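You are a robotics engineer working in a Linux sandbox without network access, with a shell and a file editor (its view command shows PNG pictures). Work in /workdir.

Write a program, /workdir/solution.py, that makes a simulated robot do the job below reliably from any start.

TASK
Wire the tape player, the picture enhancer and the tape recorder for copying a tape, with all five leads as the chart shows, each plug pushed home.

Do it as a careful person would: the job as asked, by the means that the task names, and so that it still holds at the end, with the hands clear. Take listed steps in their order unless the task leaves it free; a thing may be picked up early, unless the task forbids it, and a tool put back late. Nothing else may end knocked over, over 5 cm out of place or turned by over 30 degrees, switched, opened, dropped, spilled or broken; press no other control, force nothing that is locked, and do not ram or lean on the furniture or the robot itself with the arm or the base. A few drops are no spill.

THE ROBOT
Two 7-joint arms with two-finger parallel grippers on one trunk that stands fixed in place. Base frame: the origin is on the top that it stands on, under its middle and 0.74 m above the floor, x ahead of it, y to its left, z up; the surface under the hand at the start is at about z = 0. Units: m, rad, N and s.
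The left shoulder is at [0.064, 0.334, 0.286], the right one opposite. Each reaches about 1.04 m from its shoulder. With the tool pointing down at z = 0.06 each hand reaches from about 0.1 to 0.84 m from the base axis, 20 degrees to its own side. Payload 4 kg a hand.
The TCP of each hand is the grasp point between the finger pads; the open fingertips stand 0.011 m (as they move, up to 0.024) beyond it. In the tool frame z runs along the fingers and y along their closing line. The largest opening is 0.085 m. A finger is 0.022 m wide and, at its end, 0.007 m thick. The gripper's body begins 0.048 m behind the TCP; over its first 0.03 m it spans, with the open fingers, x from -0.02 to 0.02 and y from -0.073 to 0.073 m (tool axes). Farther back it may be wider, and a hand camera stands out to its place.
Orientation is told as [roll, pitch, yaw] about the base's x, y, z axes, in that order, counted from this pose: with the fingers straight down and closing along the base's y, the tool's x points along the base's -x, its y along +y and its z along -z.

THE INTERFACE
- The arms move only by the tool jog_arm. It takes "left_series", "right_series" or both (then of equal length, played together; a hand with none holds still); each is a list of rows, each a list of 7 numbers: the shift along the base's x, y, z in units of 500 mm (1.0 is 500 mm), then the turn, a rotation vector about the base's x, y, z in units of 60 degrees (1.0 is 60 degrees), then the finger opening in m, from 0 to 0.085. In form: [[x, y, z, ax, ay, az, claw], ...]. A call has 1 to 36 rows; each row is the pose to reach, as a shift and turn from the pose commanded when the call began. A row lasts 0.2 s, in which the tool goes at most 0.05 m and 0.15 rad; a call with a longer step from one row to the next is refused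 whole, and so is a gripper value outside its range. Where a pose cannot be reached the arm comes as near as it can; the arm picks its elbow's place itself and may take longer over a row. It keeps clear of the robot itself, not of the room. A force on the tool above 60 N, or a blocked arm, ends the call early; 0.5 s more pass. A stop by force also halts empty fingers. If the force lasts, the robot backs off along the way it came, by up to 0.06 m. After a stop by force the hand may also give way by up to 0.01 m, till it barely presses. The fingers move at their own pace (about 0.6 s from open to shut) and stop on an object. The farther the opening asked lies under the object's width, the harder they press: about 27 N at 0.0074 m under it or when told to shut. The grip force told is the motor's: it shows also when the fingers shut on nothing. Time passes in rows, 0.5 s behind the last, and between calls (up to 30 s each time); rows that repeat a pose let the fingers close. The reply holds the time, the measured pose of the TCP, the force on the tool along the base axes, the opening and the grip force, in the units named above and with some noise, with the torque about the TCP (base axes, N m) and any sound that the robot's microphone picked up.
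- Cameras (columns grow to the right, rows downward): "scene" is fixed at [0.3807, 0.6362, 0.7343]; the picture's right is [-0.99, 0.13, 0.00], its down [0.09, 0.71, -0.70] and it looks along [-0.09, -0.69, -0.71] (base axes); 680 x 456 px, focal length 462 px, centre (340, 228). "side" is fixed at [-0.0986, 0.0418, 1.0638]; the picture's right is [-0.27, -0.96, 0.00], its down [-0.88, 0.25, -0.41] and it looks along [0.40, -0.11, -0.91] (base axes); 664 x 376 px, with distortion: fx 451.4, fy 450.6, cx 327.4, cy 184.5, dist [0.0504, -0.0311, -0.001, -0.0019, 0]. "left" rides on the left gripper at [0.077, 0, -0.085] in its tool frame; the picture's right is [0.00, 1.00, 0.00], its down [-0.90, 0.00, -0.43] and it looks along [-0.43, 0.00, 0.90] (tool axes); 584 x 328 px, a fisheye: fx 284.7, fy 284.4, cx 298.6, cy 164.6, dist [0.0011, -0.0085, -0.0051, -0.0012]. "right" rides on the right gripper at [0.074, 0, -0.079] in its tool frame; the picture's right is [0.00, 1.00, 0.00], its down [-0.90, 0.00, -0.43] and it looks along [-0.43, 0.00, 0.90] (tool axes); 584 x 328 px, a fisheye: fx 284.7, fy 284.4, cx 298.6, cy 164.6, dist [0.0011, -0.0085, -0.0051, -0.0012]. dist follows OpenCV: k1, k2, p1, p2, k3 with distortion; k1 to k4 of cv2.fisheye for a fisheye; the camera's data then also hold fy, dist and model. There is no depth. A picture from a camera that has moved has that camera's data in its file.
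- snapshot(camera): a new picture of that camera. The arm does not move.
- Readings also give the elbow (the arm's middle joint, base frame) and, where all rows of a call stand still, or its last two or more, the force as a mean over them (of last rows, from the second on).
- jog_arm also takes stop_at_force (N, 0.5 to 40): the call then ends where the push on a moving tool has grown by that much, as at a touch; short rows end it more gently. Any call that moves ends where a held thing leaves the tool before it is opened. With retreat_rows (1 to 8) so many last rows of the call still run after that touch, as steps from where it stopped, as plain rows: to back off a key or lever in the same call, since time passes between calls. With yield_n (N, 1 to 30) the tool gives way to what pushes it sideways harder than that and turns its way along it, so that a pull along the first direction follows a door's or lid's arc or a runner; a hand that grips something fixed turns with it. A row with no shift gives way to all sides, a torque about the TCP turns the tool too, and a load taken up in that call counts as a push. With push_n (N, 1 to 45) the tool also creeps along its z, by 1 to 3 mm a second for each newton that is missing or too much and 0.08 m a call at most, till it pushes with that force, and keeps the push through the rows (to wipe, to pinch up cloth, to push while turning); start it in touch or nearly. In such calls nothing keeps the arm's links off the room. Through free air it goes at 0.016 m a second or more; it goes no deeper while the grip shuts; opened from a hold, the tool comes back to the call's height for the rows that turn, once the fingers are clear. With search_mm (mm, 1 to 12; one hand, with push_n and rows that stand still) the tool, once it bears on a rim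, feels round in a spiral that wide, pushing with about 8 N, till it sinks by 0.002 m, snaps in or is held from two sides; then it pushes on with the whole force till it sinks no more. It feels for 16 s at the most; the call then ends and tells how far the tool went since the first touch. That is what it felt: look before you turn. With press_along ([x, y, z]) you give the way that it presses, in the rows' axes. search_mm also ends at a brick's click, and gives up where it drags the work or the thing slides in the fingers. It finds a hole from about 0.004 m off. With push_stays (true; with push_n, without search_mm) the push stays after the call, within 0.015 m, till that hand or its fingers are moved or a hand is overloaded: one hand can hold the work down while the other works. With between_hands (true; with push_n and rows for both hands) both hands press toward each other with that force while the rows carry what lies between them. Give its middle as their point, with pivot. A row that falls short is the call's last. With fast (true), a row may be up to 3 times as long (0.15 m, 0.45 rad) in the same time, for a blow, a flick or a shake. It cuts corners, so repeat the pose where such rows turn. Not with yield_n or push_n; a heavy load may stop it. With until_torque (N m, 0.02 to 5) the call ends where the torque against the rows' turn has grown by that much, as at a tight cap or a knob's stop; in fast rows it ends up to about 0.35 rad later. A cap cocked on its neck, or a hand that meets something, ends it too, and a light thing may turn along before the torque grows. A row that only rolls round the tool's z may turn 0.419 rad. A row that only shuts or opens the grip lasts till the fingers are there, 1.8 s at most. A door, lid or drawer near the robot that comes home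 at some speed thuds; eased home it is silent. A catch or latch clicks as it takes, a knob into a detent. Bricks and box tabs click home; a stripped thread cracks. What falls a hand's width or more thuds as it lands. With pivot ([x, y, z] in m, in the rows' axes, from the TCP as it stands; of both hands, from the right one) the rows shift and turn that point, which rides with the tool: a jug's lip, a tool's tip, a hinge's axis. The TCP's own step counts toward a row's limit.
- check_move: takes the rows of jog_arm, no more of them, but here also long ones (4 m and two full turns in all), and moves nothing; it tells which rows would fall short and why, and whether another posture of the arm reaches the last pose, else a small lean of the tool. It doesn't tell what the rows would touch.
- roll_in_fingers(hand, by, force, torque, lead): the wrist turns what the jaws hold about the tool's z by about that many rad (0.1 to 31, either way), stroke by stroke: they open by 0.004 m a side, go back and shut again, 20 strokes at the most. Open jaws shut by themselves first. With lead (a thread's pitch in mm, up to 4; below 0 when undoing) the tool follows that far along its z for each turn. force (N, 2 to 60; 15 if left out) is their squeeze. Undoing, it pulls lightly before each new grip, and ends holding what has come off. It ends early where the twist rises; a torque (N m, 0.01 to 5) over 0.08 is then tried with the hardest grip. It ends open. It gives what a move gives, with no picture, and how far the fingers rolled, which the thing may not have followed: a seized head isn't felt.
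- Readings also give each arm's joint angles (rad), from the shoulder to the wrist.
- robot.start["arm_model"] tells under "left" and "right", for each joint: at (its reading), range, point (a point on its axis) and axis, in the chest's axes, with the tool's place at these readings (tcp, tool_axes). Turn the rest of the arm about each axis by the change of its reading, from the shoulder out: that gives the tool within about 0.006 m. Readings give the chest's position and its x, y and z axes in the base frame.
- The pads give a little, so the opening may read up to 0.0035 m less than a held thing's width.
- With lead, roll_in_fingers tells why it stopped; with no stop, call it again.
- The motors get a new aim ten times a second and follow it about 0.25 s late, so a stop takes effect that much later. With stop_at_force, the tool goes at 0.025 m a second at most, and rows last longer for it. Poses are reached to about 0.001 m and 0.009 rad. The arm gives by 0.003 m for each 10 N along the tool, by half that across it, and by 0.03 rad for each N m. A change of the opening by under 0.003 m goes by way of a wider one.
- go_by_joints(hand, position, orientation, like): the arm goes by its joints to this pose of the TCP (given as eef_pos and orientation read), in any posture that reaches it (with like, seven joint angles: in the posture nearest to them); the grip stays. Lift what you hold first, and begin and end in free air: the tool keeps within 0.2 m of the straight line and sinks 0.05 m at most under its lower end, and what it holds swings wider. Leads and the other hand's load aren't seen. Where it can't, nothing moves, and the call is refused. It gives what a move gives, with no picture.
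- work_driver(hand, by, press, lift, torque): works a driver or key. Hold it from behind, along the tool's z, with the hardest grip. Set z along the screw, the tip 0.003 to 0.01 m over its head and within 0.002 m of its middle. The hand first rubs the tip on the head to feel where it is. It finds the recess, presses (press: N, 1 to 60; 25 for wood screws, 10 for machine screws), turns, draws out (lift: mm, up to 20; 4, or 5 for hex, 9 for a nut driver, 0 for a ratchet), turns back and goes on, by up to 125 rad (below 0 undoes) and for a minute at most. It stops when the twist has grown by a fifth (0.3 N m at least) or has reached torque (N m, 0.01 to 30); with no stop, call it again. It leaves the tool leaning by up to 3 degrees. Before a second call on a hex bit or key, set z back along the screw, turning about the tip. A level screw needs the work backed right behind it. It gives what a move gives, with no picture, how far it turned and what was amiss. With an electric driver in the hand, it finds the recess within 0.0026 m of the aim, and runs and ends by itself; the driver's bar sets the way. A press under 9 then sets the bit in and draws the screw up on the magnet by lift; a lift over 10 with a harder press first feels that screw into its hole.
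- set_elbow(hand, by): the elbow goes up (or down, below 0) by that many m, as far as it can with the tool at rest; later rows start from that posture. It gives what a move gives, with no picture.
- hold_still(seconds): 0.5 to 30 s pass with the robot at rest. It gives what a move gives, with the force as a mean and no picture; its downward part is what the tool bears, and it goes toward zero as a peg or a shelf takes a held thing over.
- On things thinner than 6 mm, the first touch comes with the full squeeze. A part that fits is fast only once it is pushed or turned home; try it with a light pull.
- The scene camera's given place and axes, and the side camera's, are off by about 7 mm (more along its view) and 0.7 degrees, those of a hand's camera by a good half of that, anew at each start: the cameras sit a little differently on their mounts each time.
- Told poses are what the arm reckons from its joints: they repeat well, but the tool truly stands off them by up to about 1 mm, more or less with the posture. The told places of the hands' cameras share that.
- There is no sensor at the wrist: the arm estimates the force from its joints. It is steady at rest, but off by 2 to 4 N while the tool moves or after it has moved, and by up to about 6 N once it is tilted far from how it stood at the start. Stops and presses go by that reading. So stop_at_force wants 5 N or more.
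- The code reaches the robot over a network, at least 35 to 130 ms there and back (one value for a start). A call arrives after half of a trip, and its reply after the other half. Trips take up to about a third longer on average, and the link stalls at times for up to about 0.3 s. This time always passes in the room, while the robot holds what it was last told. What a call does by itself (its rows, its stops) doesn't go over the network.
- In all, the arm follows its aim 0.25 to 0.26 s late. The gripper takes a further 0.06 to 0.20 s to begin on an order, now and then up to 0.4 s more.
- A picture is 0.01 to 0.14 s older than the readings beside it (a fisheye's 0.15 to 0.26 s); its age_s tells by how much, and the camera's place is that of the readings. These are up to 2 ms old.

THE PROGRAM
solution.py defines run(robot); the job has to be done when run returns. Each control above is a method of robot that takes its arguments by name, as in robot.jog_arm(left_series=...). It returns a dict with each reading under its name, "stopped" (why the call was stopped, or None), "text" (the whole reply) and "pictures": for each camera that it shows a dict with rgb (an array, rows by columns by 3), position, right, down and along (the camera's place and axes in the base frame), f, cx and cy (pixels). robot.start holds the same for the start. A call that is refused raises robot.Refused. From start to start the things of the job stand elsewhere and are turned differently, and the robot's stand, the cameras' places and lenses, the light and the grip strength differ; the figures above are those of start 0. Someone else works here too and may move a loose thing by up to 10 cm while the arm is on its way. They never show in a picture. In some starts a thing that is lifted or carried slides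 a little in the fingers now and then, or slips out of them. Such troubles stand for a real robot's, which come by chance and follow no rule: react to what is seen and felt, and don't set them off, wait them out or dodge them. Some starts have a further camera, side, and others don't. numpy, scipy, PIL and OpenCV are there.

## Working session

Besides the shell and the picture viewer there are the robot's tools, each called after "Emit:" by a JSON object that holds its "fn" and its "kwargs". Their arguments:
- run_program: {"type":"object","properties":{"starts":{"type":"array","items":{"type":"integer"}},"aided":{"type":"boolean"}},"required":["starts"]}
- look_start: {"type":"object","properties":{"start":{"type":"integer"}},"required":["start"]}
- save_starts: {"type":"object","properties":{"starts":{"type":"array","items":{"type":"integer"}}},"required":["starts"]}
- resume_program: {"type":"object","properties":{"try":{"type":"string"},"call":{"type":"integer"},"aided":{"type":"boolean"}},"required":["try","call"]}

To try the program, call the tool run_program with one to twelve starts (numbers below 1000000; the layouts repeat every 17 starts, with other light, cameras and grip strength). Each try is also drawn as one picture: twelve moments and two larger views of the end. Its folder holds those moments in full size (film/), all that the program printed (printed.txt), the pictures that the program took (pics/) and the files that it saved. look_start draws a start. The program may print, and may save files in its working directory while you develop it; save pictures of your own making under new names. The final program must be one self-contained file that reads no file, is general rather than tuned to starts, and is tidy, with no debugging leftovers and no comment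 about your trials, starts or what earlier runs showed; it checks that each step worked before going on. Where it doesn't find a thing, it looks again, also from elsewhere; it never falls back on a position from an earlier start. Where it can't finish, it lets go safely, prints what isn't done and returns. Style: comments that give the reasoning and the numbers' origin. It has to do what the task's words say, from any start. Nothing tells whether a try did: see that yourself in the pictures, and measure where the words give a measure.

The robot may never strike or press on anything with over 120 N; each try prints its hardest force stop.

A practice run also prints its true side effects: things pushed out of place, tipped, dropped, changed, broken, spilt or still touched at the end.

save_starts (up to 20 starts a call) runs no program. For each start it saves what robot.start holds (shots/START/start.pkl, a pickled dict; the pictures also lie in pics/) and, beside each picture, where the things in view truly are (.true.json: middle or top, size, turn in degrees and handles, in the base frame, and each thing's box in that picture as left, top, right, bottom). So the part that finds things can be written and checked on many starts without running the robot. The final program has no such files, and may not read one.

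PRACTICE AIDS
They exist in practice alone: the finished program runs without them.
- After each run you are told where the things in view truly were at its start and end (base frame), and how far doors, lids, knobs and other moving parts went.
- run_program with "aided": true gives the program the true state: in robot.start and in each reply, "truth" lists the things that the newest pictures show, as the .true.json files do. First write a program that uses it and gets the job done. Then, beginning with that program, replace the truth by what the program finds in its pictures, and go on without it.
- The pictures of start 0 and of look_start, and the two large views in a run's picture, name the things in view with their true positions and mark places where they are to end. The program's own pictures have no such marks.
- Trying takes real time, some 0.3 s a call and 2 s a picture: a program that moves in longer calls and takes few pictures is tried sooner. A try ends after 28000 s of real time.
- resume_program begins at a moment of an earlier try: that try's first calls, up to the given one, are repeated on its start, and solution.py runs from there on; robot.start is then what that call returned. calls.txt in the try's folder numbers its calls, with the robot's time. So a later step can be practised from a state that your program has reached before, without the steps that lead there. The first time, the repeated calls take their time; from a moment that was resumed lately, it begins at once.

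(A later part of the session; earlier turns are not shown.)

```bash
cd /workdir && ls . src exp && wc -l src/*.py && cat src/00_head.py src/10_geom.py src/20_arm.py
```

```text
.:
__pycache__
c1.py
c2.py
c3.py
c4.py
ed.py
exp
k0.py
k1.py
k2.py
k3.py
k4.py
lib.py
mk.sh
mock.py
mont.py
p1.py
pics
runs
shots
show.py
solution.py
src
start0
t1.py
t2.py
tmp
vis.py

exp:
base.py
dev.py
e1.py
e2.py
e3.py
e4.py

src:
00_head.py
10_geom.py
20_arm.py
30_view.py
40_sockets.py
50_leads.py
60_body.py
70_plan.py
   49 src/00_head.py
   95 src/10_geom.py
  120 src/20_arm.py
   86 src/30_view.py
  193 src/40_sockets.py
  221 src/50_leads.py
  358 src/60_body.py
  264 src/70_plan.py
 1386 total
"""Wires the tape player, the picture enhancer and the tape recorder as the chart shows."""
import functools
import itertools
import re
from dataclasses import dataclass

import cv2
import numpy as np
from scipy import ndimage
from scipy.optimize import least_squares
from scipy.spatial import cKDTree
from scipy.spatial.transform import Rotation

HANDS = ("left", "right")
OTHER = {"left": "right", "right": "left"}
EX, EY, EZ = np.eye(3)
FINGERS_DOWN = np.diag([-1.0, 1.0, -1.0])  # the tool's axes at orientation [0, 0, 0]

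# The chart, line by line: the lead's colour and the two sockets that it joins.
CHART = {
    "yellow": (("player", "VIDEO OUT"), ("enhancer", "IN")),
    "green": (("enhancer", "OUT"), ("recorder", "VIDEO IN")),
    "white": (("player", "SOUND 1"), ("recorder", "SOUND 1")),
    "red": (("player", "SOUND 2"), ("recorder", "SOUND 2")),
    "blue": (("player", "PAUSE"), ("recorder", "PAUSE")),
}
LEAD_OF = {socket: colour for colour, pair in CHART.items() for socket in pair}
PARTNER = {a: b for pair in CHART.values() for a, b in (pair, pair[::-1])}

# The devices as measured (m): depth, width and height; and for each labelled socket the colour
# of its ring and how far it lies to the left of the middle. All sockets are holes in the top.
DEVICES = {
    "player": ((0.19, 0.25, 0.075), {"PAUSE": ("blue", 0.075), "SOUND 1": ("white", 0.025),
                                     "SOUND 2": ("red", -0.025), "VIDEO OUT": ("yellow", -0.075)}),
    "recorder": ((0.19, 0.25, 0.075), {"VIDEO IN": ("yellow", 0.075), "SOUND 1": ("white", 0.025),
                                       "SOUND 2": ("red", -0.025), "PAUSE": ("blue", -0.075)}),
    "enhancer": ((0.12, 0.14, 0.060), {"IN": ("yellow", 0.03), "OUT": ("yellow", -0.03)}),
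}
SOCKET_INSET = 0.040   # from a device's front to its row of sockets
RING_RADIUS = 0.011

# The leads as measured (m). A plug is a pin, a barrel, whose face comes to sit on the device,
# and a tapering sleeve from which the cable leaves.
CABLE_LENGTH = {"yellow": 0.30, "green": 0.30, "white": 0.62, "red": 0.62, "blue": 0.76}
PIN_LENGTH = {"yellow": 0.010, "green": 0.010, "white": 0.010, "red": 0.010, "blue": 0.014}
CABLE_RADIUS = 0.002
BARREL_RADIUS = 0.0065
BARREL_LENGTH = 0.026
PLUG_LENGTH = 0.038    # barrel and sleeve


# ---------------------------------------------------------------------------------------------
# Geometry
# ---------------------------------------------------------------------------------------------

def norm(v):
    return np.linalg.norm(v, axis=-1)


def unit(v):
    v = np.asarray(v, float)
    return v / np.maximum(norm(v), 1e-12)[..., None]


def turn(rotvec):
    return Rotation.from_rotvec(rotvec).as_matrix()


def rotvec(matrix):
    return Rotation.from_matrix(matrix).as_rotvec()


def level(angle):
    """The level direction at this angle from the base's x."""
    return np.stack([np.cos(angle), np.sin(angle), np.zeros_like(angle)], -1)


def heading(v):
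    return np.arctan2(v[1], v[0])


def wrap(angle):
    return (angle + np.pi) % (2 * np.pi) - np.pi


def ramp(value, zero, one):
    """0 at `zero`, 1 at `one`, linear in between and flat outside."""
    return np.clip((value - zero) / (one - zero), 0, 1)


def pose(position, axes):
    result = np.eye(4)
    result[:3, :3], result[:3, 3] = axes, position
    return result


def aligned(position, along, up):
    """The pose with its x along one direction and its z as near as can be to the other."""
    across = unit(np.cross(up, along))
    return pose(position, np.c_[along, across, np.cross(along, across)])


def shifted(frame, shift):
    return pose(frame[:3, 3] + shift, frame[:3, :3])


def outward(frame, points):
    """Points given in a frame, in the frame's parent."""
    return np.asarray(points) @ frame[:3, :3].T + frame[:3, 3]


def carried(frames, points):
    """The same for many frames at once."""
    frames = np.asarray(frames)
    return frames[..., None, :3, 3] + points @ np.swapaxes(frames[..., :3, :3], -1, -2)


def inward(frame, points):
    """Points given in a frame's parent, in the frame."""
    return (np.asarray(points) - frame[:3, 3]) @ frame[:3, :3]


def steps_through(poses, step=0.048, angle=0.14):
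    """Poses from the first (left out) through all others, in steps that a row allows."""
    result = []
    for a, b in zip(poses, poses[1:]):
        shift, swing = b[:3, 3] - a[:3, 3], rotvec(b[:3, :3] @ a[:3, :3].T)
        count = int(max(1, np.ceil(norm(shift) / step), np.ceil(norm(swing) / angle)))
        shares = np.arange(1, count + 1)[:, None] / count
        result += map(pose, a[:3, 3] + shares * shift, turn(shares * swing) @ a[:3, :3])
    return result


def box_distance(points, half):
    """Signed distance from a box that is centred on the origin."""
    x, y, z = (np.abs(points[..., i]) - half[i] for i in range(3))
    outside = np.sqrt(np.maximum(x, 0) ** 2 + np.maximum(y, 0) ** 2 + np.maximum(z, 0) ** 2)
    return outside + np.minimum(np.maximum(np.maximum(x, y), z), 0)


def segment_distance(points, a, b):
    a, b = np.asarray(a, float), np.asarray(b, float)
    share = np.clip((points - a) @ (b - a) / max((b - a) @ (b - a), 1e-12), 0, 1)
    return norm(points - a - share[..., None] * (b - a))


# ---------------------------------------------------------------------------------------------
# The robot's shape and kinematics
# ---------------------------------------------------------------------------------------------

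PAD_END = 0.0238       # how far the nearly shut fingertips stand beyond the TCP
PAD_HALF = 0.011       # half a finger's width


@functools.cache
def hand_balls(gap):
    """The nearly shut hand as balls (x, y, z, radius) in tool axes, after its outline."""
    balls = []
    for sx, sy in itertools.product((-1, 1), (-1, 1)):
        balls += [(sx * x, sy * y, z, r) for x, y, z, r in (
            (0.0080, gap / 2 + 0.0035, 0.0205, 0.0037),        # fingertip
            (0.0060, gap / 2 + 0.0060, 0.0110, 0.0065),        # finger
            (0.0060, gap / 2 + 0.0060, -0.0020, 0.0068),
            (0.0080, gap / 2 + 0.0080, -0.0200, 0.0100),       # its two hinges
            (0.0050, gap / 2 + 0.0230, -0.0250, 0.0100),
            (0.0080, gap / 2 + 0.0060, -0.0400, 0.0120),       # inner link
            (0.0030, gap / 4 + 0.0350, -0.0470, 0.0130),       # outer link
            (0.0030, gap / 6 + 0.0490, -0.0680, 0.0140))]      # knuckle
    for sy in (-1, 1):
        balls += [(0.0, sy * (gap / 2 + 0.0035), 0.0203, 0.0037),   # middle of the fingertip
                  (0.0, sy * 0.022, -0.072, 0.024),            # palm
                  (-0.042, sy * 0.010, -0.094, 0.016),         # box on the back of the hand
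                  (-0.042, sy * 0.010, -0.110, 0.016),
                  (0.063, sy * 0.030, -0.153, 0.022)]          # housing on the wrist
    balls += [(0.063, 0.0, -0.153, 0.022), (0.080, 0.0, -0.097, 0.026)]   # ... and the camera
    balls += [(0.0, 0.0, z, 0.041) for z in (-0.115, -0.15, -0.185, -0.22)]
    return np.array(balls)


# The same, coarsely, for keeping well away from things.
HAND_HULL = np.array([(0, 0, -0.21, 0.043), (0, 0, -0.16, 0.043), (-0.008, 0, -0.11, 0.05),
                      (0.058, 0.022, -0.153, 0.03), (0.058, -0.022, -0.153, 0.03),
                      (0.08, 0, -0.097, 0.027), (0, 0.04, -0.06, 0.035), (0, -0.04, -0.06, 0.035),
                      (0, 0, -0.005, 0.03)])


class Arm:
    """One arm's kinematics, for many postures at a time."""

    # The links as balls: (joints before it, between which joints, share of the way, radius).
    LINKS = ([(1, 0, 1, s, 0.052) for s in (-0.9, -0.45, 0.0, 0.45)] + [(1, 0, 1, 1.0, 0.072)]
             + [(2, 1, 3, s, 0.058) for s in (0.2, 0.35, 0.5, 0.65, 0.8)] + [(3, 1, 3, 1.0, 0.072)]
             + [(4, 3, 5, s, 0.052) for s in (0.25, 0.45, 0.65, 0.82)] + [(5, 3, 5, 1.0, 0.058)]
             + [(6, 5, 6, 0.3, 0.045)])
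    COLUMN = 5   # so many of these balls make up the column that carries the shoulder

    def __init__(self, model, chest):
        self.at = np.array(model["at"])
        self.low, self.high = np.array(model["range"]).T
        self.high[3] = 2.45   # the arm shuns the last of its elbow's range
        self.points = outward(chest, model["point"])
        self.axes = unit(np.array(model["axis"]) @ chest[:3, :3].T)
        self.tool = chest @ pose(model["tcp"], turn(rotvec(np.array(model["tool_axes"]).T)))
        self.skew = np.array([np.cross(np.eye(3), a) for a in self.axes])
        self.radii = np.array([link[4] for link in self.LINKS])

    def forward(self, q):
        """For postures q (n x 7): a point on each joint's axis, the axes and the tool's pose."""
        n = len(q)
        axes, origin = np.tile(np.eye(3), (n, 1, 1)), np.zeros((n, 3))
        points, directions = np.empty((n, 7, 3)), np.empty((n, 7, 3))
        for i in range(7):
            points[:, i], directions[:, i] = axes @ self.points[i] + origin, axes @ self.axes[i]
            angle, k = (q[:, i] - self.at[i])[:, None, None], self.skew[i]
            axes = axes @ (np.eye(3) + np.sin(angle) * k + (1 - np.cos(angle)) * (k @ k))
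            origin = points[:, i] - axes @ self.points[i]
        tool = np.tile(np.eye(4), (n, 1, 1))
        tool[:, :3, :3], tool[:, :3, 3] = axes @ self.tool[:3, :3], axes @ self.tool[:3, 3] + origin
        return points, directions, tool

    def follow(self, q, goal, rounds):
        """Goes toward the goal poses with the least joint motion, as the real arm does.
        Gives the postures and what is left to go."""
        goal = np.broadcast_to(goal, (len(q), 4, 4))
        for done in range(rounds + 1):
            points, directions, tool = self.forward(q)
            swing = 0.5 * np.cross(tool[:, :3, :3], goal[:, :3, :3], axis=1).sum(2)
            error = np.concatenate([goal[:, :3, 3] - tool[:, :3, 3], 0.3 * swing], 1)
            if done == rounds:
                return q, np.abs(tool - goal).max((1, 2))
            jac = np.concatenate([np.cross(directions, tool[:, None, :3, 3] - points),
                                  0.3 * directions], 2)
            gram = jac.transpose(0, 2, 1) @ jac + 1e-5 * np.eye(6)
            step = (jac @ np.linalg.solve(gram, error[..., None]))[..., 0]
            q = q + step / np.maximum(1, np.abs(step).max(1, keepdims=True) / 0.5)

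    def slack(self, q):
        """How far the joint that is nearest to its end is from it."""
        return np.minimum(q - self.low, self.high - q).min(-1)

    def postures(self, goals):
        """Postures with the elbow up that reach the goals: (index of the goal, posture)."""
        seeds = []
        for goal in goals:
            wrist = goal[:3, 3] - goal[:3, 2] * norm(self.tool[:3, 3] - self.points[5])
            facing = heading(wrist - self.points[0]) * np.sign(self.axes[0][2])
            seeds += [(facing + swivel, 0.5 + 0.2 * abs(swivel), 1.3 * swivel, 1.7, roll, bend, 0)
                      for swivel in (-1.3, -0.8, -0.4, 0, 0.4, 0.8, 1.3)
                      for roll, bend in ((0, 1.0), (0, -0.8), (1.5, 1.0), (-1.5, 1.0))]
        index = np.repeat(np.arange(len(goals)), len(seeds) // len(goals))
        q, goals = np.array(seeds), np.array(goals)[index]
        _, directions, tool = self.forward(q)
        q[:, 6] = np.arctan2((np.cross(tool[:, :3, 1], goals[:, :3, 1]) * directions[:, 6]).sum(1),
                             (tool[:, :3, 1] * goals[:, :3, 1]).sum(1))
        q, left = self.follow(q, goals, 14)
        q = wrap(q)
        good = (left < 1e-3) & (self.slack(q) > 0)
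        index, q = index[good], q[good]
        _, distinct = np.unique(np.c_[index, np.round(q / 0.5)], axis=0, return_index=True)
        return index[distinct], q[distinct]

    def link_centres(self, points):
        return np.stack([points[:, a] + s * (points[:, b] - points[:, a])
                         for _, a, b, s, _ in self.LINKS], 1)
```

```bash
cd /workdir && cat src/30_view.py src/40_sockets.py
```

```text
# ---------------------------------------------------------------------------------------------
# Pictures
# ---------------------------------------------------------------------------------------------

def sample(image, pixels):
    """The image's values at these (column, row) places, interpolated; 0 outside."""
    flat = np.asarray(pixels, np.float32).reshape(-1, 2)
    width = 1024   # cv2.remap takes no long lists, so they are folded
    grid = np.zeros((len(flat) // width + 1, width, 2), np.float32)
    grid.reshape(-1, 2)[:len(flat)] = flat
    values = cv2.remap(image, grid, None, cv2.INTER_LINEAR).reshape(-1, *image.shape[2:])
    return values[:len(flat)].reshape(np.shape(pixels)[:-1] + image.shape[2:])


def likeness(rgb):
    """How much balanced colours look like each lead: about 1 on it, about 0 on the brown table,
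    whose red exceeds its green by as much as its green exceeds its blue."""
    r, g, b = np.moveaxis(rgb, -1, 0)
    most, least = np.maximum(np.maximum(r, g), b), np.minimum(np.minimum(r, g), b)
    full = 0.55 * (most + 25)   # the 25 keeps the grain of dark parts from counting as colour
    maps = {"yellow": (g - b - np.maximum(0.5 * (r - g), 2 * (g - r))) / full - 0.2,
            "red": (r - g - np.abs(g - b)) / full,
            "green": (g - r - 2 * np.maximum(b - g, 0)) / full + 0.1,
            "blue": (b - np.maximum(r, g)) / full + 0.1,
            "white": np.sqrt(np.maximum(2 * least - most + 25, 0) / 130) - 0.4}
    return {colour: np.maximum(value, 0) for colour, value in maps.items()}


class Camera:
    """What is learnt about a hand's camera: how it really sits on its mount, and what white
    looks like in it (the room's light is warm)."""

    def __init__(self, name):
        self.name = name
        self.correction = np.eye(4)
        self.whites = [np.array([1.06, 1.0, 0.88])]


class View:
    """A picture from a hand's fisheye, with what of the robot (balls) stands in its way."""

    def __init__(self, picture, camera, balls):
        self.camera = camera
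        self.white = np.median(camera.whites, 0)
        self.rgb = (picture["rgb"] / self.white).astype(np.float32)
        self.maps = likeness(cv2.GaussianBlur(self.rgb, (0, 0), 0.6))
        axes = np.c_[picture["right"], picture["down"], picture["along"]]
        self.told = pose(picture["position"], turn(rotvec(axes)))
        self.focal = np.array([picture["f"], picture["fy"]])
        self.centre = np.array([picture["cx"], picture["cy"]])
        self.dist = picture["dist"]
        # Beyond about 1 rad from its axis the lens shows black.
        self.free = np.zeros(self.rgb.shape[:2], np.float32)
        cv2.circle(self.free, self.centre.astype(int).tolist(), int(self.focal[0]), 1, -1)
        self.free[:3] = self.free[-3:] = 0
        for ball in balls:
            offset = inward(self.frame, ball[:3])
            if norm(offset) > 1.2 * ball[3] and offset[2] > 0.25 * norm(offset):
                size = 1.1 * self.focal[0] * np.arcsin(ball[3] / norm(offset))
                cv2.circle(self.free, self.project(ball[:3]).astype(int).tolist(), int(size), 0, -1)

    @property
    def frame(self):
        return self.told @ self.camera.correction

    @property
    def eye(self):
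        return self.frame[:3, 3]

    def project(self, points):
        x, y, z = np.moveaxis(inward(self.frame, points), -1, 0)
        radius = np.sqrt(x * x + y * y) + 1e-12
        angle = np.minimum(np.arctan2(radius, z), 1.4)
        scale = angle * np.polyval([*self.dist[::-1], 1], angle ** 2) / radius
        return np.stack([x * scale, y * scale], -1) * self.focal + self.centre

    def colour_at(self, points):
        return sample(self.rgb, self.project(points))

    def like(self, colour, points):
        return sample(self.maps[colour], self.project(points))

    def shows(self, points):
        return sample(self.free, self.project(points)) > 0.5


# ---------------------------------------------------------------------------------------------
# Sockets and devices
# ---------------------------------------------------------------------------------------------

class Device:
    def __init__(self, name, x, y, yaw):
        self.name = name
        self.size, self.sockets = np.array(DEVICES[name][0]), DEVICES[name][1]
        self.place = np.array([x, y, yaw])
        self.frame = pose([x, y, 0], turn(EZ * yaw))

    def socket(self, label):
        return outward(self.frame, [SOCKET_INSET - self.size[0] / 2, self.sockets[label][1],
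                                    self.size[2]])

    def covers(self, points):
        local = np.abs(inward(self.frame, points))
        return (local[..., 0] < self.size[0] / 2) & (local[..., 1] < self.size[1] / 2)

    def distance(self, points):
        return box_distance(inward(self.frame, points), self.size * [0.5, 0.5, 1])


def ring_colour(rgb):
    like = likeness(rgb)
    return max(("yellow", "red", "blue", "white"), key=lambda c: 0.25 if c == "white" else like[c])


def find_rings(view, height):
    """Bright rings of a socket's size on dark ground at this height: (place, colour)."""
    cell = 0.0015
    x, y = np.mgrid[0.15:0.72:cell, -0.7:0.7:cell]
    plane = np.stack([x, y, np.full_like(x, height)], -1)
    top = view.colour_at(plane)
    radius = np.hypot(*np.mgrid[-11:12, -11:12]) * cell
    ring = ((radius > 0.004) & (radius < RING_RADIUS)).astype(np.float32)
    # Brightness shows the white ring; strength of colour shows the others even under glare.
    shown = 2 * top.max(2) - top.min(2)
    match = cv2.matchTemplate(shown, cv2.GaussianBlur(ring, (0, 0), 1.0), cv2.TM_CCOEFF_NORMED)
    middle = (radius > 0.0055) & (radius < RING_RADIUS - 0.002)
    peaks = np.argwhere((match > 0.72) & (match == ndimage.maximum_filter(match, 15)))
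    colours = [top[i:i + 23, j:j + 23][middle].mean(0) for i, j in peaks]
    return [(plane[i + 11, j + 11], ring_colour(rgb))
            for (i, j), rgb in zip(peaks, colours) if rgb.max() > 35]


def fit_device(name, rings, near=None):
    """The device's place that most rings agree with; None if no two do.
    The order of the colours tells the player from the recorder."""
    model = Device(name, 0, 0, 0)
    sockets = [(model.socket(label), colour) for label, (colour, _) in model.sockets.items()]
    best, best_score = None, 0
    for (a, colour_a), (b, colour_b) in itertools.combinations(sockets, 2):
        for (p, colour_p), (q, colour_q) in itertools.permutations(rings, 2):
            if (colour_p, colour_q) != (colour_a, colour_b) or abs(norm(p - q) - norm(a - b)) > 0.005:
                continue
            yaw = wrap(heading(p - q) - heading(a - b))
            if abs(yaw) > 0.8:   # the fronts face the robot
                continue
            device = Device(name, *((p + q) / 2 - turn(EZ * yaw) @ (a + b) / 2)[:2], yaw)
            score = sum(np.sqrt(sum(ramp(norm(outward(device.frame, s) - r), 0.016, 0)
                                    for r, seen in rings if seen == colour))
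                        for s, colour in sockets)
            if score > best_score and (near is None or norm((device.place - near.place)[:2]) < 0.13):
                best, best_score = device, score
    return best


def ring_size(view, centres):
    """The smaller radius, in pixels, that rings at these places have in the picture."""
    sight = view.eye - centres
    return view.focal[0] * RING_RADIUS * sight[..., 2] / norm(sight) ** 2


def ring_centre(view, guess):
    """The middle of the ring near `guess`, from its outer edge; None if too little of that
    edge shows. A plug or a cable may cover the rest."""
    if ring_size(view, guess) < 3.5:
        return None
    spokes, least = level(np.linspace(0, 2 * np.pi, 64, endpoint=False)), 0.62
    centre = np.array(guess, float)
    for reach in (0.007, 0.003, 0.002):
        radii = RING_RADIUS + np.arange(-reach, reach, 0.0002)
        rgb = view.colour_at(centre + spokes[:, None] * radii[:, None])
        fall = -ndimage.gaussian_filter1d(rgb.max(2), 2, axis=1, order=1, mode="nearest")
        weight = np.maximum(fall - 0.6 * fall.max(1, keepdims=True), 0) + 1e-9
        weight *= np.abs(np.arange(len(radii)) - fall.argmax(1)[:, None]) < 8
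        edge = centre + spokes * (weight @ radii / weight.sum(1))[:, None]
        edge = edge[fall.max(1) > 1.0]
        if len(edge) < least * len(spokes):
            return None
        grid = np.linspace(-reach, reach, 21)
        tries = centre + np.stack(np.meshgrid(grid, grid, [0.0]), -1).reshape(-1, 3)
        votes = ramp(np.abs(norm(edge - tries[:, None]) - RING_RADIUS), 0.0012, 0).sum(1)
        centre, radius = tries[votes.argmax()], RING_RADIUS
        for tolerance in (0.001, 0.0006, 0.0005):
            near = edge[np.abs(norm(edge - centre) - radius) < tolerance]
            rows = np.r_[np.c_[unit(near - centre)[:, :2], np.ones(len(near))], [[0, 0, 2]]]
            step = np.linalg.lstsq(rows, np.r_[norm(near - centre) - RING_RADIUS, 0], rcond=None)[0]
            centre, radius = centre + [*step[:2], 0], RING_RADIUS + step[2]
    return centre if len(near) >= least * len(spokes) else None


def sight_rings(view, device):
    """The device's rings that show in their own colour within 7 mm of where they should be:
    {label: pixel}. A white one also tells the camera's colour cast."""
    found = {}
    for label, (colour, _) in device.sockets.items():
        centre = ring_centre(view, device.socket(label))
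        if centre is None:
            continue
        rgb = np.median(view.colour_at(centre + 0.0085 * level(np.arange(0, 2 * np.pi, 0.3))), 0)
        if ring_colour(rgb) == colour:
            found[label] = view.project(centre)
            if colour == "white" and 100 < rgb.max() < 225:
                view.camera.whites.append(rgb * view.white / rgb[1])
    return found


class Tracker:
    """Keeps the devices' places and the hand cameras' mounts up to date: a Kalman filter over
    the rings in every picture. As the hands turn, an error of a mount turns with them and an
    error of a place does not, which tells the two apart."""

    MOUNT_DOUBT = np.array([0.005] * 3 + [0.007] * 3)     # as the robot's description gives it
    POSTURE_DOUBT = np.array([0.0005] * 3 + [0.002] * 3)  # likewise; anew in each picture
    PLACE_DOUBT = np.array([0.02, 0.02, 0.15])            # of a device that is newly found
    PIXEL_DOUBT = 0.4

    def __init__(self, cameras, devices):
        self.cameras, self.devices = cameras, devices
        names = [*cameras, *devices]
        sizes = [6] * len(cameras) + [3] * len(devices)
        self.slots = dict(zip(names, np.split(np.arange(sum(sizes)), np.cumsum(sizes))))
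        self.state = np.concatenate([np.zeros(6 * len(cameras))] + [d.place for d in devices.values()])
        self.cov = np.diag(np.r_[np.tile(self.MOUNT_DOUBT, len(cameras)),
                                 np.tile(self.PLACE_DOUBT, len(devices))] ** 2)

    def adopt(self, state):
        for name, camera in self.cameras.items():
            error = state[self.slots[name]]
            camera.correction = pose(error[:3], turn(error[3:]))
        for name in self.devices:
            self.devices[name] = Device(name, *state[self.slots[name]])

    def learn(self, view):
        for name in self.devices:
            device = self.devices[name]
            sockets = np.array([device.socket(label) for label in device.sockets])
            expected = (view.shows(sockets) & (ring_size(view, sockets) > 3.5)).sum()
            found = sight_rings(view, device)
            if expected >= 2 and len(found) <= expected / 2:
                # Someone may have moved it, by 0.1 m at the most.
                moved = fit_device(name, find_rings(view, device.size[2]), near=device)
                anew = sight_rings(view, moved) if moved else {}
                if len(anew) > max(1, len(found)):
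                    device, found = moved, anew
            # One ring may be a mistake; two or more that agree on another place are not.
            groups = [list(group) for size in (len(found), len(found) - 1) if size >= min(2, len(found))
                      for group in itertools.combinations(found, size) if group]
            for place, group in itertools.product((None, device.place), groups):
                if (place is None or len(group) > 1) and self.update(view, name, group, found, place):
                    break

    def update(self, view, name, labels, pixels, new_place):
        """Takes the rings in, unless they miss by more than the doubts allow."""
        state, cov, own = self.state.copy(), self.cov.copy(), self.slots[name]
        cov[own, own] += np.array([0.0001, 0.0001, 0.0007]) ** 2   # cables tug at the devices
        if new_place is not None:
            state[own], cov[own], cov[:, own] = new_place, 0, 0
            cov[own, own] = self.PLACE_DOUBT ** 2

        def foreseen(guess):
            self.adopt(guess)
            return view.project([self.devices[name].socket(label) for label in labels]).ravel()

        mount, base = self.slots[view.camera.name], foreseen(state)
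        slope = np.zeros((len(base), len(state)))
        for i in (*mount, *own):
            slope[:, i] = (foreseen(state + 1e-5 * np.eye(len(state))[i]) - base) / 1e-5
        miss = np.concatenate([pixels[label] for label in labels]) - base
        posture = slope[:, mount] * self.POSTURE_DOUBT
        weight = np.linalg.inv(slope @ cov @ slope.T + posture @ posture.T
                               + self.PIXEL_DOUBT ** 2 * np.eye(len(miss)))
        fits = miss @ weight @ miss < 2 * len(miss) + 10
        if fits:
            gain = cov @ slope.T @ weight
            self.state, self.cov = state + gain @ miss, cov - gain @ slope @ cov
            self.cov = (self.cov + self.cov.T) / 2
        self.adopt(self.state)
        return fits
```

```bash
cd /workdir && cat src/50_leads.py
```

```text
# ---------------------------------------------------------------------------------------------
# Plugs and cables
# ---------------------------------------------------------------------------------------------

LEAST_MATCH = 0.3      # a plug in plain view reaches 0.5 to 0.85, rings and print under 0.25


@dataclass
class Plug:
    colour: str
    centre: np.ndarray    # of the barrel
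    axis: np.ndarray      # toward the pin
    match: float = 0.0

    def point(self, behind):
        """The point on the axis that lies so far behind the barrel's face."""
        return self.centre + np.multiply.outer(BARREL_LENGTH / 2 - np.asarray(behind), self.axis)


def plug_outline():
    """Points on a plug's outline: how far along the axis and across it each lies, how far a
    round end bulges there when seen head on, and the outward direction (along, across).
    With them, how each point counts toward one of the outline's five sides."""
    half, radius, points = BARREL_LENGTH / 2, BARREL_RADIUS, []
    for side, sign in enumerate((-1, 1)):
        points += [(a, sign * radius, 0, 0, sign, side) for a in np.linspace(-0.011, 0.011, 7)]
        points += [(-half - a, sign * r, 0, 0, sign, 2 + side)
                   for a, r in ((0.004, 0.0042), (0.007, 0.0038), (0.010, 0.0034))]
        points += [(-half, sign * 0.0058, -0.003, -0.92, sign * 0.4, 2 + side)]
        points += [(half, sign * b, np.sqrt(radius ** 2 - b * b), 0.97, sign * 0.25, 4)
                   for b in (0.003, 0.0038, 0.0046)]
    *points, side = np.array(points).T
    shares = side[:, None] == np.arange(5)
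    return points, shares / shares.sum(0)


OUTLINE, OUTLINE_SHARES = plug_outline()


def plug_match(views, colour, centres, axes, reach):
    """How well plugs at these places explain the pictures: the fall of the lead's colour from
    `reach` inside the outline to as far outside. The root makes every side count."""
    along, across, bulge, out_along, out_across = OUTLINE
    total = 0
    for view in views:
        sight = unit(centres - view.eye)
        side = unit(np.cross(axes, sight))
        ahead, head_on = np.cross(sight, side), np.abs((axes * sight).sum(1, keepdims=True))
        edge = (centres[:, None] + axes[:, None] * along[:, None] + side[:, None] * across[:, None]
                + (ahead * head_on)[:, None] * bulge[:, None])
        out = reach * (ahead[:, None] * out_along[:, None] + side[:, None] * out_across[:, None])
        fall = view.like(colour, edge - out) - view.like(colour, edge + out)
        total = total + np.sqrt(np.maximum(np.minimum(fall, 0.9) @ OUTLINE_SHARES, 0)).mean(1)
    return (total / len(views)) ** 2


def refine_plug(views, plug, lying=False):
    """Fits a plug to the pictures by a narrowing random search; a lying one keeps its height."""
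    random, centre, axis = np.random.default_rng(0), plug.centre, plug.axis
    free = np.array([1, 1, 0 if lying else 1])
    for spread in np.geomspace(1, 0.06, 12):
        centres = centre + 0.0025 * spread * random.normal(size=(120, 3)) * free
        axes = unit(axis + 0.18 * spread * random.normal(size=(120, 3)) * free)
        centres[0], axes[0] = centre, axis
        match = plug_match(views, plug.colour, centres, axes, 0.001 + 0.002 * spread)
        best = np.argsort(-match)[:6]
        centre, axis = centres[best].mean(0), unit(axes[best].mean(0))
    plug = Plug(plug.colour, centre, axis)
    # Rings and print can make up a part of the outline, but do not fill its whole length.
    filled = np.mean([np.percentile(view.like(plug.colour, plug.point(np.linspace(0.002, 0.042, 21))), 25)
                      for view in views])
    plug.match = min(plug_match(views, plug.colour, centre[None], axis[None], 0.0028)[0], 1.2 * filled)
    return plug


def surface(room, low, high, cell, above):
    """A grid of points just above the table and the devices' tops."""
    x, y = np.mgrid[low[0]:high[0]:cell, low[1]:high[1]:cell]
    points = np.stack([x, y, np.zeros_like(x)], -1)
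    points[..., 2] = room.support(points) + above
    return points


def thick_spots(view, colour, room, low, high, count):
    """Places where the lead's colour is thicker than a cable and thinner than a ring."""
    points = surface(room, low, high, 0.0015, BARREL_RADIUS)
    pixels = view.project(points)
    top = sample(view.maps[colour], pixels)
    thin, wide = (cv2.morphologyEx(top, cv2.MORPH_OPEN, cv2.getStructuringElement(cv2.MORPH_ELLIPSE, (n, n)))
                  for n in (5, 15))
    thick = cv2.GaussianBlur((thin - wide) * sample(view.free, pixels), (0, 0), 3.5)
    peaks = (thick > 0.06) & (thick == ndimage.maximum_filter(thick, 11))
    return points[peaks][np.argsort(-thick[peaks])[:count]]


def spot_plugs(view, colour, room):
    """What may be free plugs in one picture, taken to lie flat."""
    axes = np.repeat(level(np.arange(0, 2 * np.pi, np.pi / 12)), 3, 0)
    slides = np.tile([-0.005, 0, 0.005], 24)[:, None] * axes
    plugs = []
    for spot in thick_spots(view, colour, room, *room.table, 40):
        match = plug_match([view], colour, spot + slides, axes, 0.003)
        plugs.append(Plug(colour, spot + slides[match.argmax()], axes[match.argmax()], match.max()))
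    plugs = [refine_plug([view], plug, lying=True) for plug in sorted(plugs, key=lambda p: -p.match)[:8]]
    return [plug for plug in plugs if plug.match > 0.6 * LEAST_MATCH
            and not room.behind_seated_plug(view.eye, plug.centre, colour)]


def locate_plug(views, colour, near, room):
    """The best free plug near a place, in any attitude, from two or more pictures; or None.
    Each thick spot of a picture is followed up its ray to where the others show it too."""
    directions = unit(np.random.default_rng(0).normal(size=(300, 3)))
    blurred = [cv2.GaussianBlur(view.maps[colour], (0, 0), 5) for view in views]
    guesses = []
    for view in views:
        for spot in thick_spots(view, colour, room, near - 0.09, near + 0.09, 5):
            ray = spot + unit(view.eye - spot) * np.arange(-0.08, 0.13, 0.003)[:, None]
            ray = ray[room.work(ray) > 0.003]
            if not len(ray):
                continue
            agreed = np.prod([sample(image, v.project(ray)) for image, v in zip(blurred, views)], 0)
            centres = ray[agreed.argmax()] + 0.001 * directions
            match = plug_match(views, colour, centres, directions, 0.003)
            best = directions[match.argmax()]
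            # Which end is which shows only in a close fit.
            guesses += [Plug(colour, centres[match.argmax()], way * best, match.max()) for way in (1, -1)]
    plugs = [refine_plug(views, guess) for guess in sorted(guesses, key=lambda p: -p.match)[:8]]
    plugs = [plug for plug in plugs if plug.match > LEAST_MATCH and room.work(plug.centre) > 0.003]
    return max(plugs, key=lambda p: p.match - 2 * norm(p.centre - near), default=None)


def settled(plug, room):
    """The plug as lying flat, if it is within the fit's errors of that."""
    height = room.support(plug.centre) + BARREL_RADIUS
    if abs(plug.axis[2]) < 0.05 and plug.centre[2] < height + 0.0025:
        return Plug(plug.colour, np.r_[plug.centre[:2], height], unit(plug.axis * [1, 1, 0]), plug.match)
    # Tilted, it lies no lower than on an edge of its barrel.
    height += BARREL_LENGTH / 2 * abs(plug.axis[2]) - BARREL_RADIUS * (1 - norm(plug.axis[:2]))
    return Plug(plug.colour, np.r_[plug.centre[:2], max(plug.centre[2], height)], plug.axis, plug.match)


CABLE_STEP = 0.006


def trace_cable(views, plug, room):
    """Points along the cable from the plug on, up to 0.2 m, as far as two pictures show it.
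    Many ways are followed at once, so that one gets past a crossing."""
    random = np.random.default_rng(0)
    ways, merits = plug.point([PLUG_LENGTH - CABLE_STEP, PLUG_LENGTH])[None], np.zeros((1, 2))
    for _ in range(34):
        ways, merits = (np.repeat(a, 1500 // len(a), 0) for a in (ways, merits))
        before = unit(ways[:, -1] - ways[:, -2])
        points = ways[:, -1] + CABLE_STEP * unit(before + 0.25 * random.normal(size=before.shape))
        points[:, 2] = np.maximum(points[:, 2], room.support(points) + CABLE_RADIUS)
        shown = np.array([view.shows(points) & ~room.hides(view.eye, points) for view in views])
        like = np.where(shown, [view.like(plug.colour, points) for view in views], 1).min(0)
        bend = norm((points - ways[:, -1]) / CABLE_STEP - before)
        gain = like * (shown.sum(0) >= 2) - 0.4 - 0.8 * bend ** 2 - 0.5 * points[:, 2]
        order = np.argsort(-(merits[:, -1] + gain))
        best = order[np.sort(np.unique(np.round(points[order] / 0.0015), axis=0, return_index=True)[1])[:50]]
        ways = np.concatenate([ways, points[:, None]], 1)[best]
        merits = np.c_[merits, merits[:, -1] + gain][best]
    return ways[0, 1:max(1, merits[0].argmax()) + 1]


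class Ground:
    """What else lies on the table and on the devices round a plug."""

    CELL = 0.0015

    def __init__(self, views, plug, room):
        self.points = surface(room, plug.centre - 0.27, plug.centre + 0.27, self.CELL, CABLE_RADIUS)
        on_table = self.points[..., 2] < 0.01
        taken, known = np.ones_like(on_table), np.zeros_like(on_table)
        for view in views:
            pixels = view.project(self.points)
            shown = (sample(view.free, pixels) > 0.5) & ~room.hides(view.eye, self.points)
            # At a lead's edges its colour and the table's mix into those of other leads.
            apart = cv2.dilate(view.maps[plug.colour], np.ones((5, 5))) < 0.6
            tops = {colour: sample(like * (apart | (like > 0.7)), pixels) for colour, like in view.maps.items()}
            # Glare is white too, but wider than a plug; so is the print on the devices.
            tops["white"] = on_table * cv2.morphologyEx(tops["white"], cv2.MORPH_TOPHAT, np.ones((13, 13)))
            del tops[plug.colour]
            taken &= (np.maximum.reduce(list(tops.values())) > 0.4) | ~shown
            known |= shown
        sockets = np.any([norm(self.points - room.socket(socket)) < RING_RADIUS + 0.002
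                          for pair in CHART.values() for socket in pair], 0)
        rims = on_table != ndimage.minimum_filter(on_table, 3)
        self.free = ndimage.distance_transform_edt(~(taken | sockets | rims)) * self.CELL

        # The other leads as balls: what is wide is as high. One that lies across the plug
        # slopes down from its top.
        leads = taken & known & ~sockets
        radii = np.clip(ndimage.distance_transform_edt(leads)[leads] * self.CELL - 0.0005, 0.0015, BARREL_RADIUS)
        centres = self.points[leads] + np.outer(np.maximum(radii - CABLE_RADIUS, 0), EZ)
        across = centres[segment_distance(centres[:, :2], *plug.point([0.002, 0.03])[:, :2]) < 0.003]
        if len(across) > 2:
            centres[:, 2] += np.maximum(0.013 - 0.3 * cKDTree(across).query(centres)[0], 0)
        self.leads = np.r_[np.c_[centres, radii], [[0, 0, -1, 0]]]
        self.tree = cKDTree(self.leads[:, :3])

    def distance(self, points):
        """Distance from the other leads."""
        distance, index = self.tree.query(points)
        return distance - self.leads[index, 3]

    def freedom(self, points):
        """How far round each point the surface is flat, empty and seen to be so."""
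        cells = (points[..., :2] - self.points[0, 0, :2]) / self.CELL
        return sample(self.free.astype(np.float32), cells[..., ::-1])


def height_in_socket(view, colour, foot):
    """How far above its seat a plug stands in a socket; None if none shows there."""
    heights = np.arange(-0.003, 0.012, 0.0005)
    centres, axes = foot + np.outer(heights + BARREL_LENGTH / 2, EZ), np.tile(-EZ, (len(heights), 1))
    if np.median(view.like(colour, foot + np.outer(np.linspace(0.015, 0.04, 9), EZ))) < 0.35:
        return None
    return heights[plug_match([view], colour, centres, axes, 0.0012).argmax()]
```

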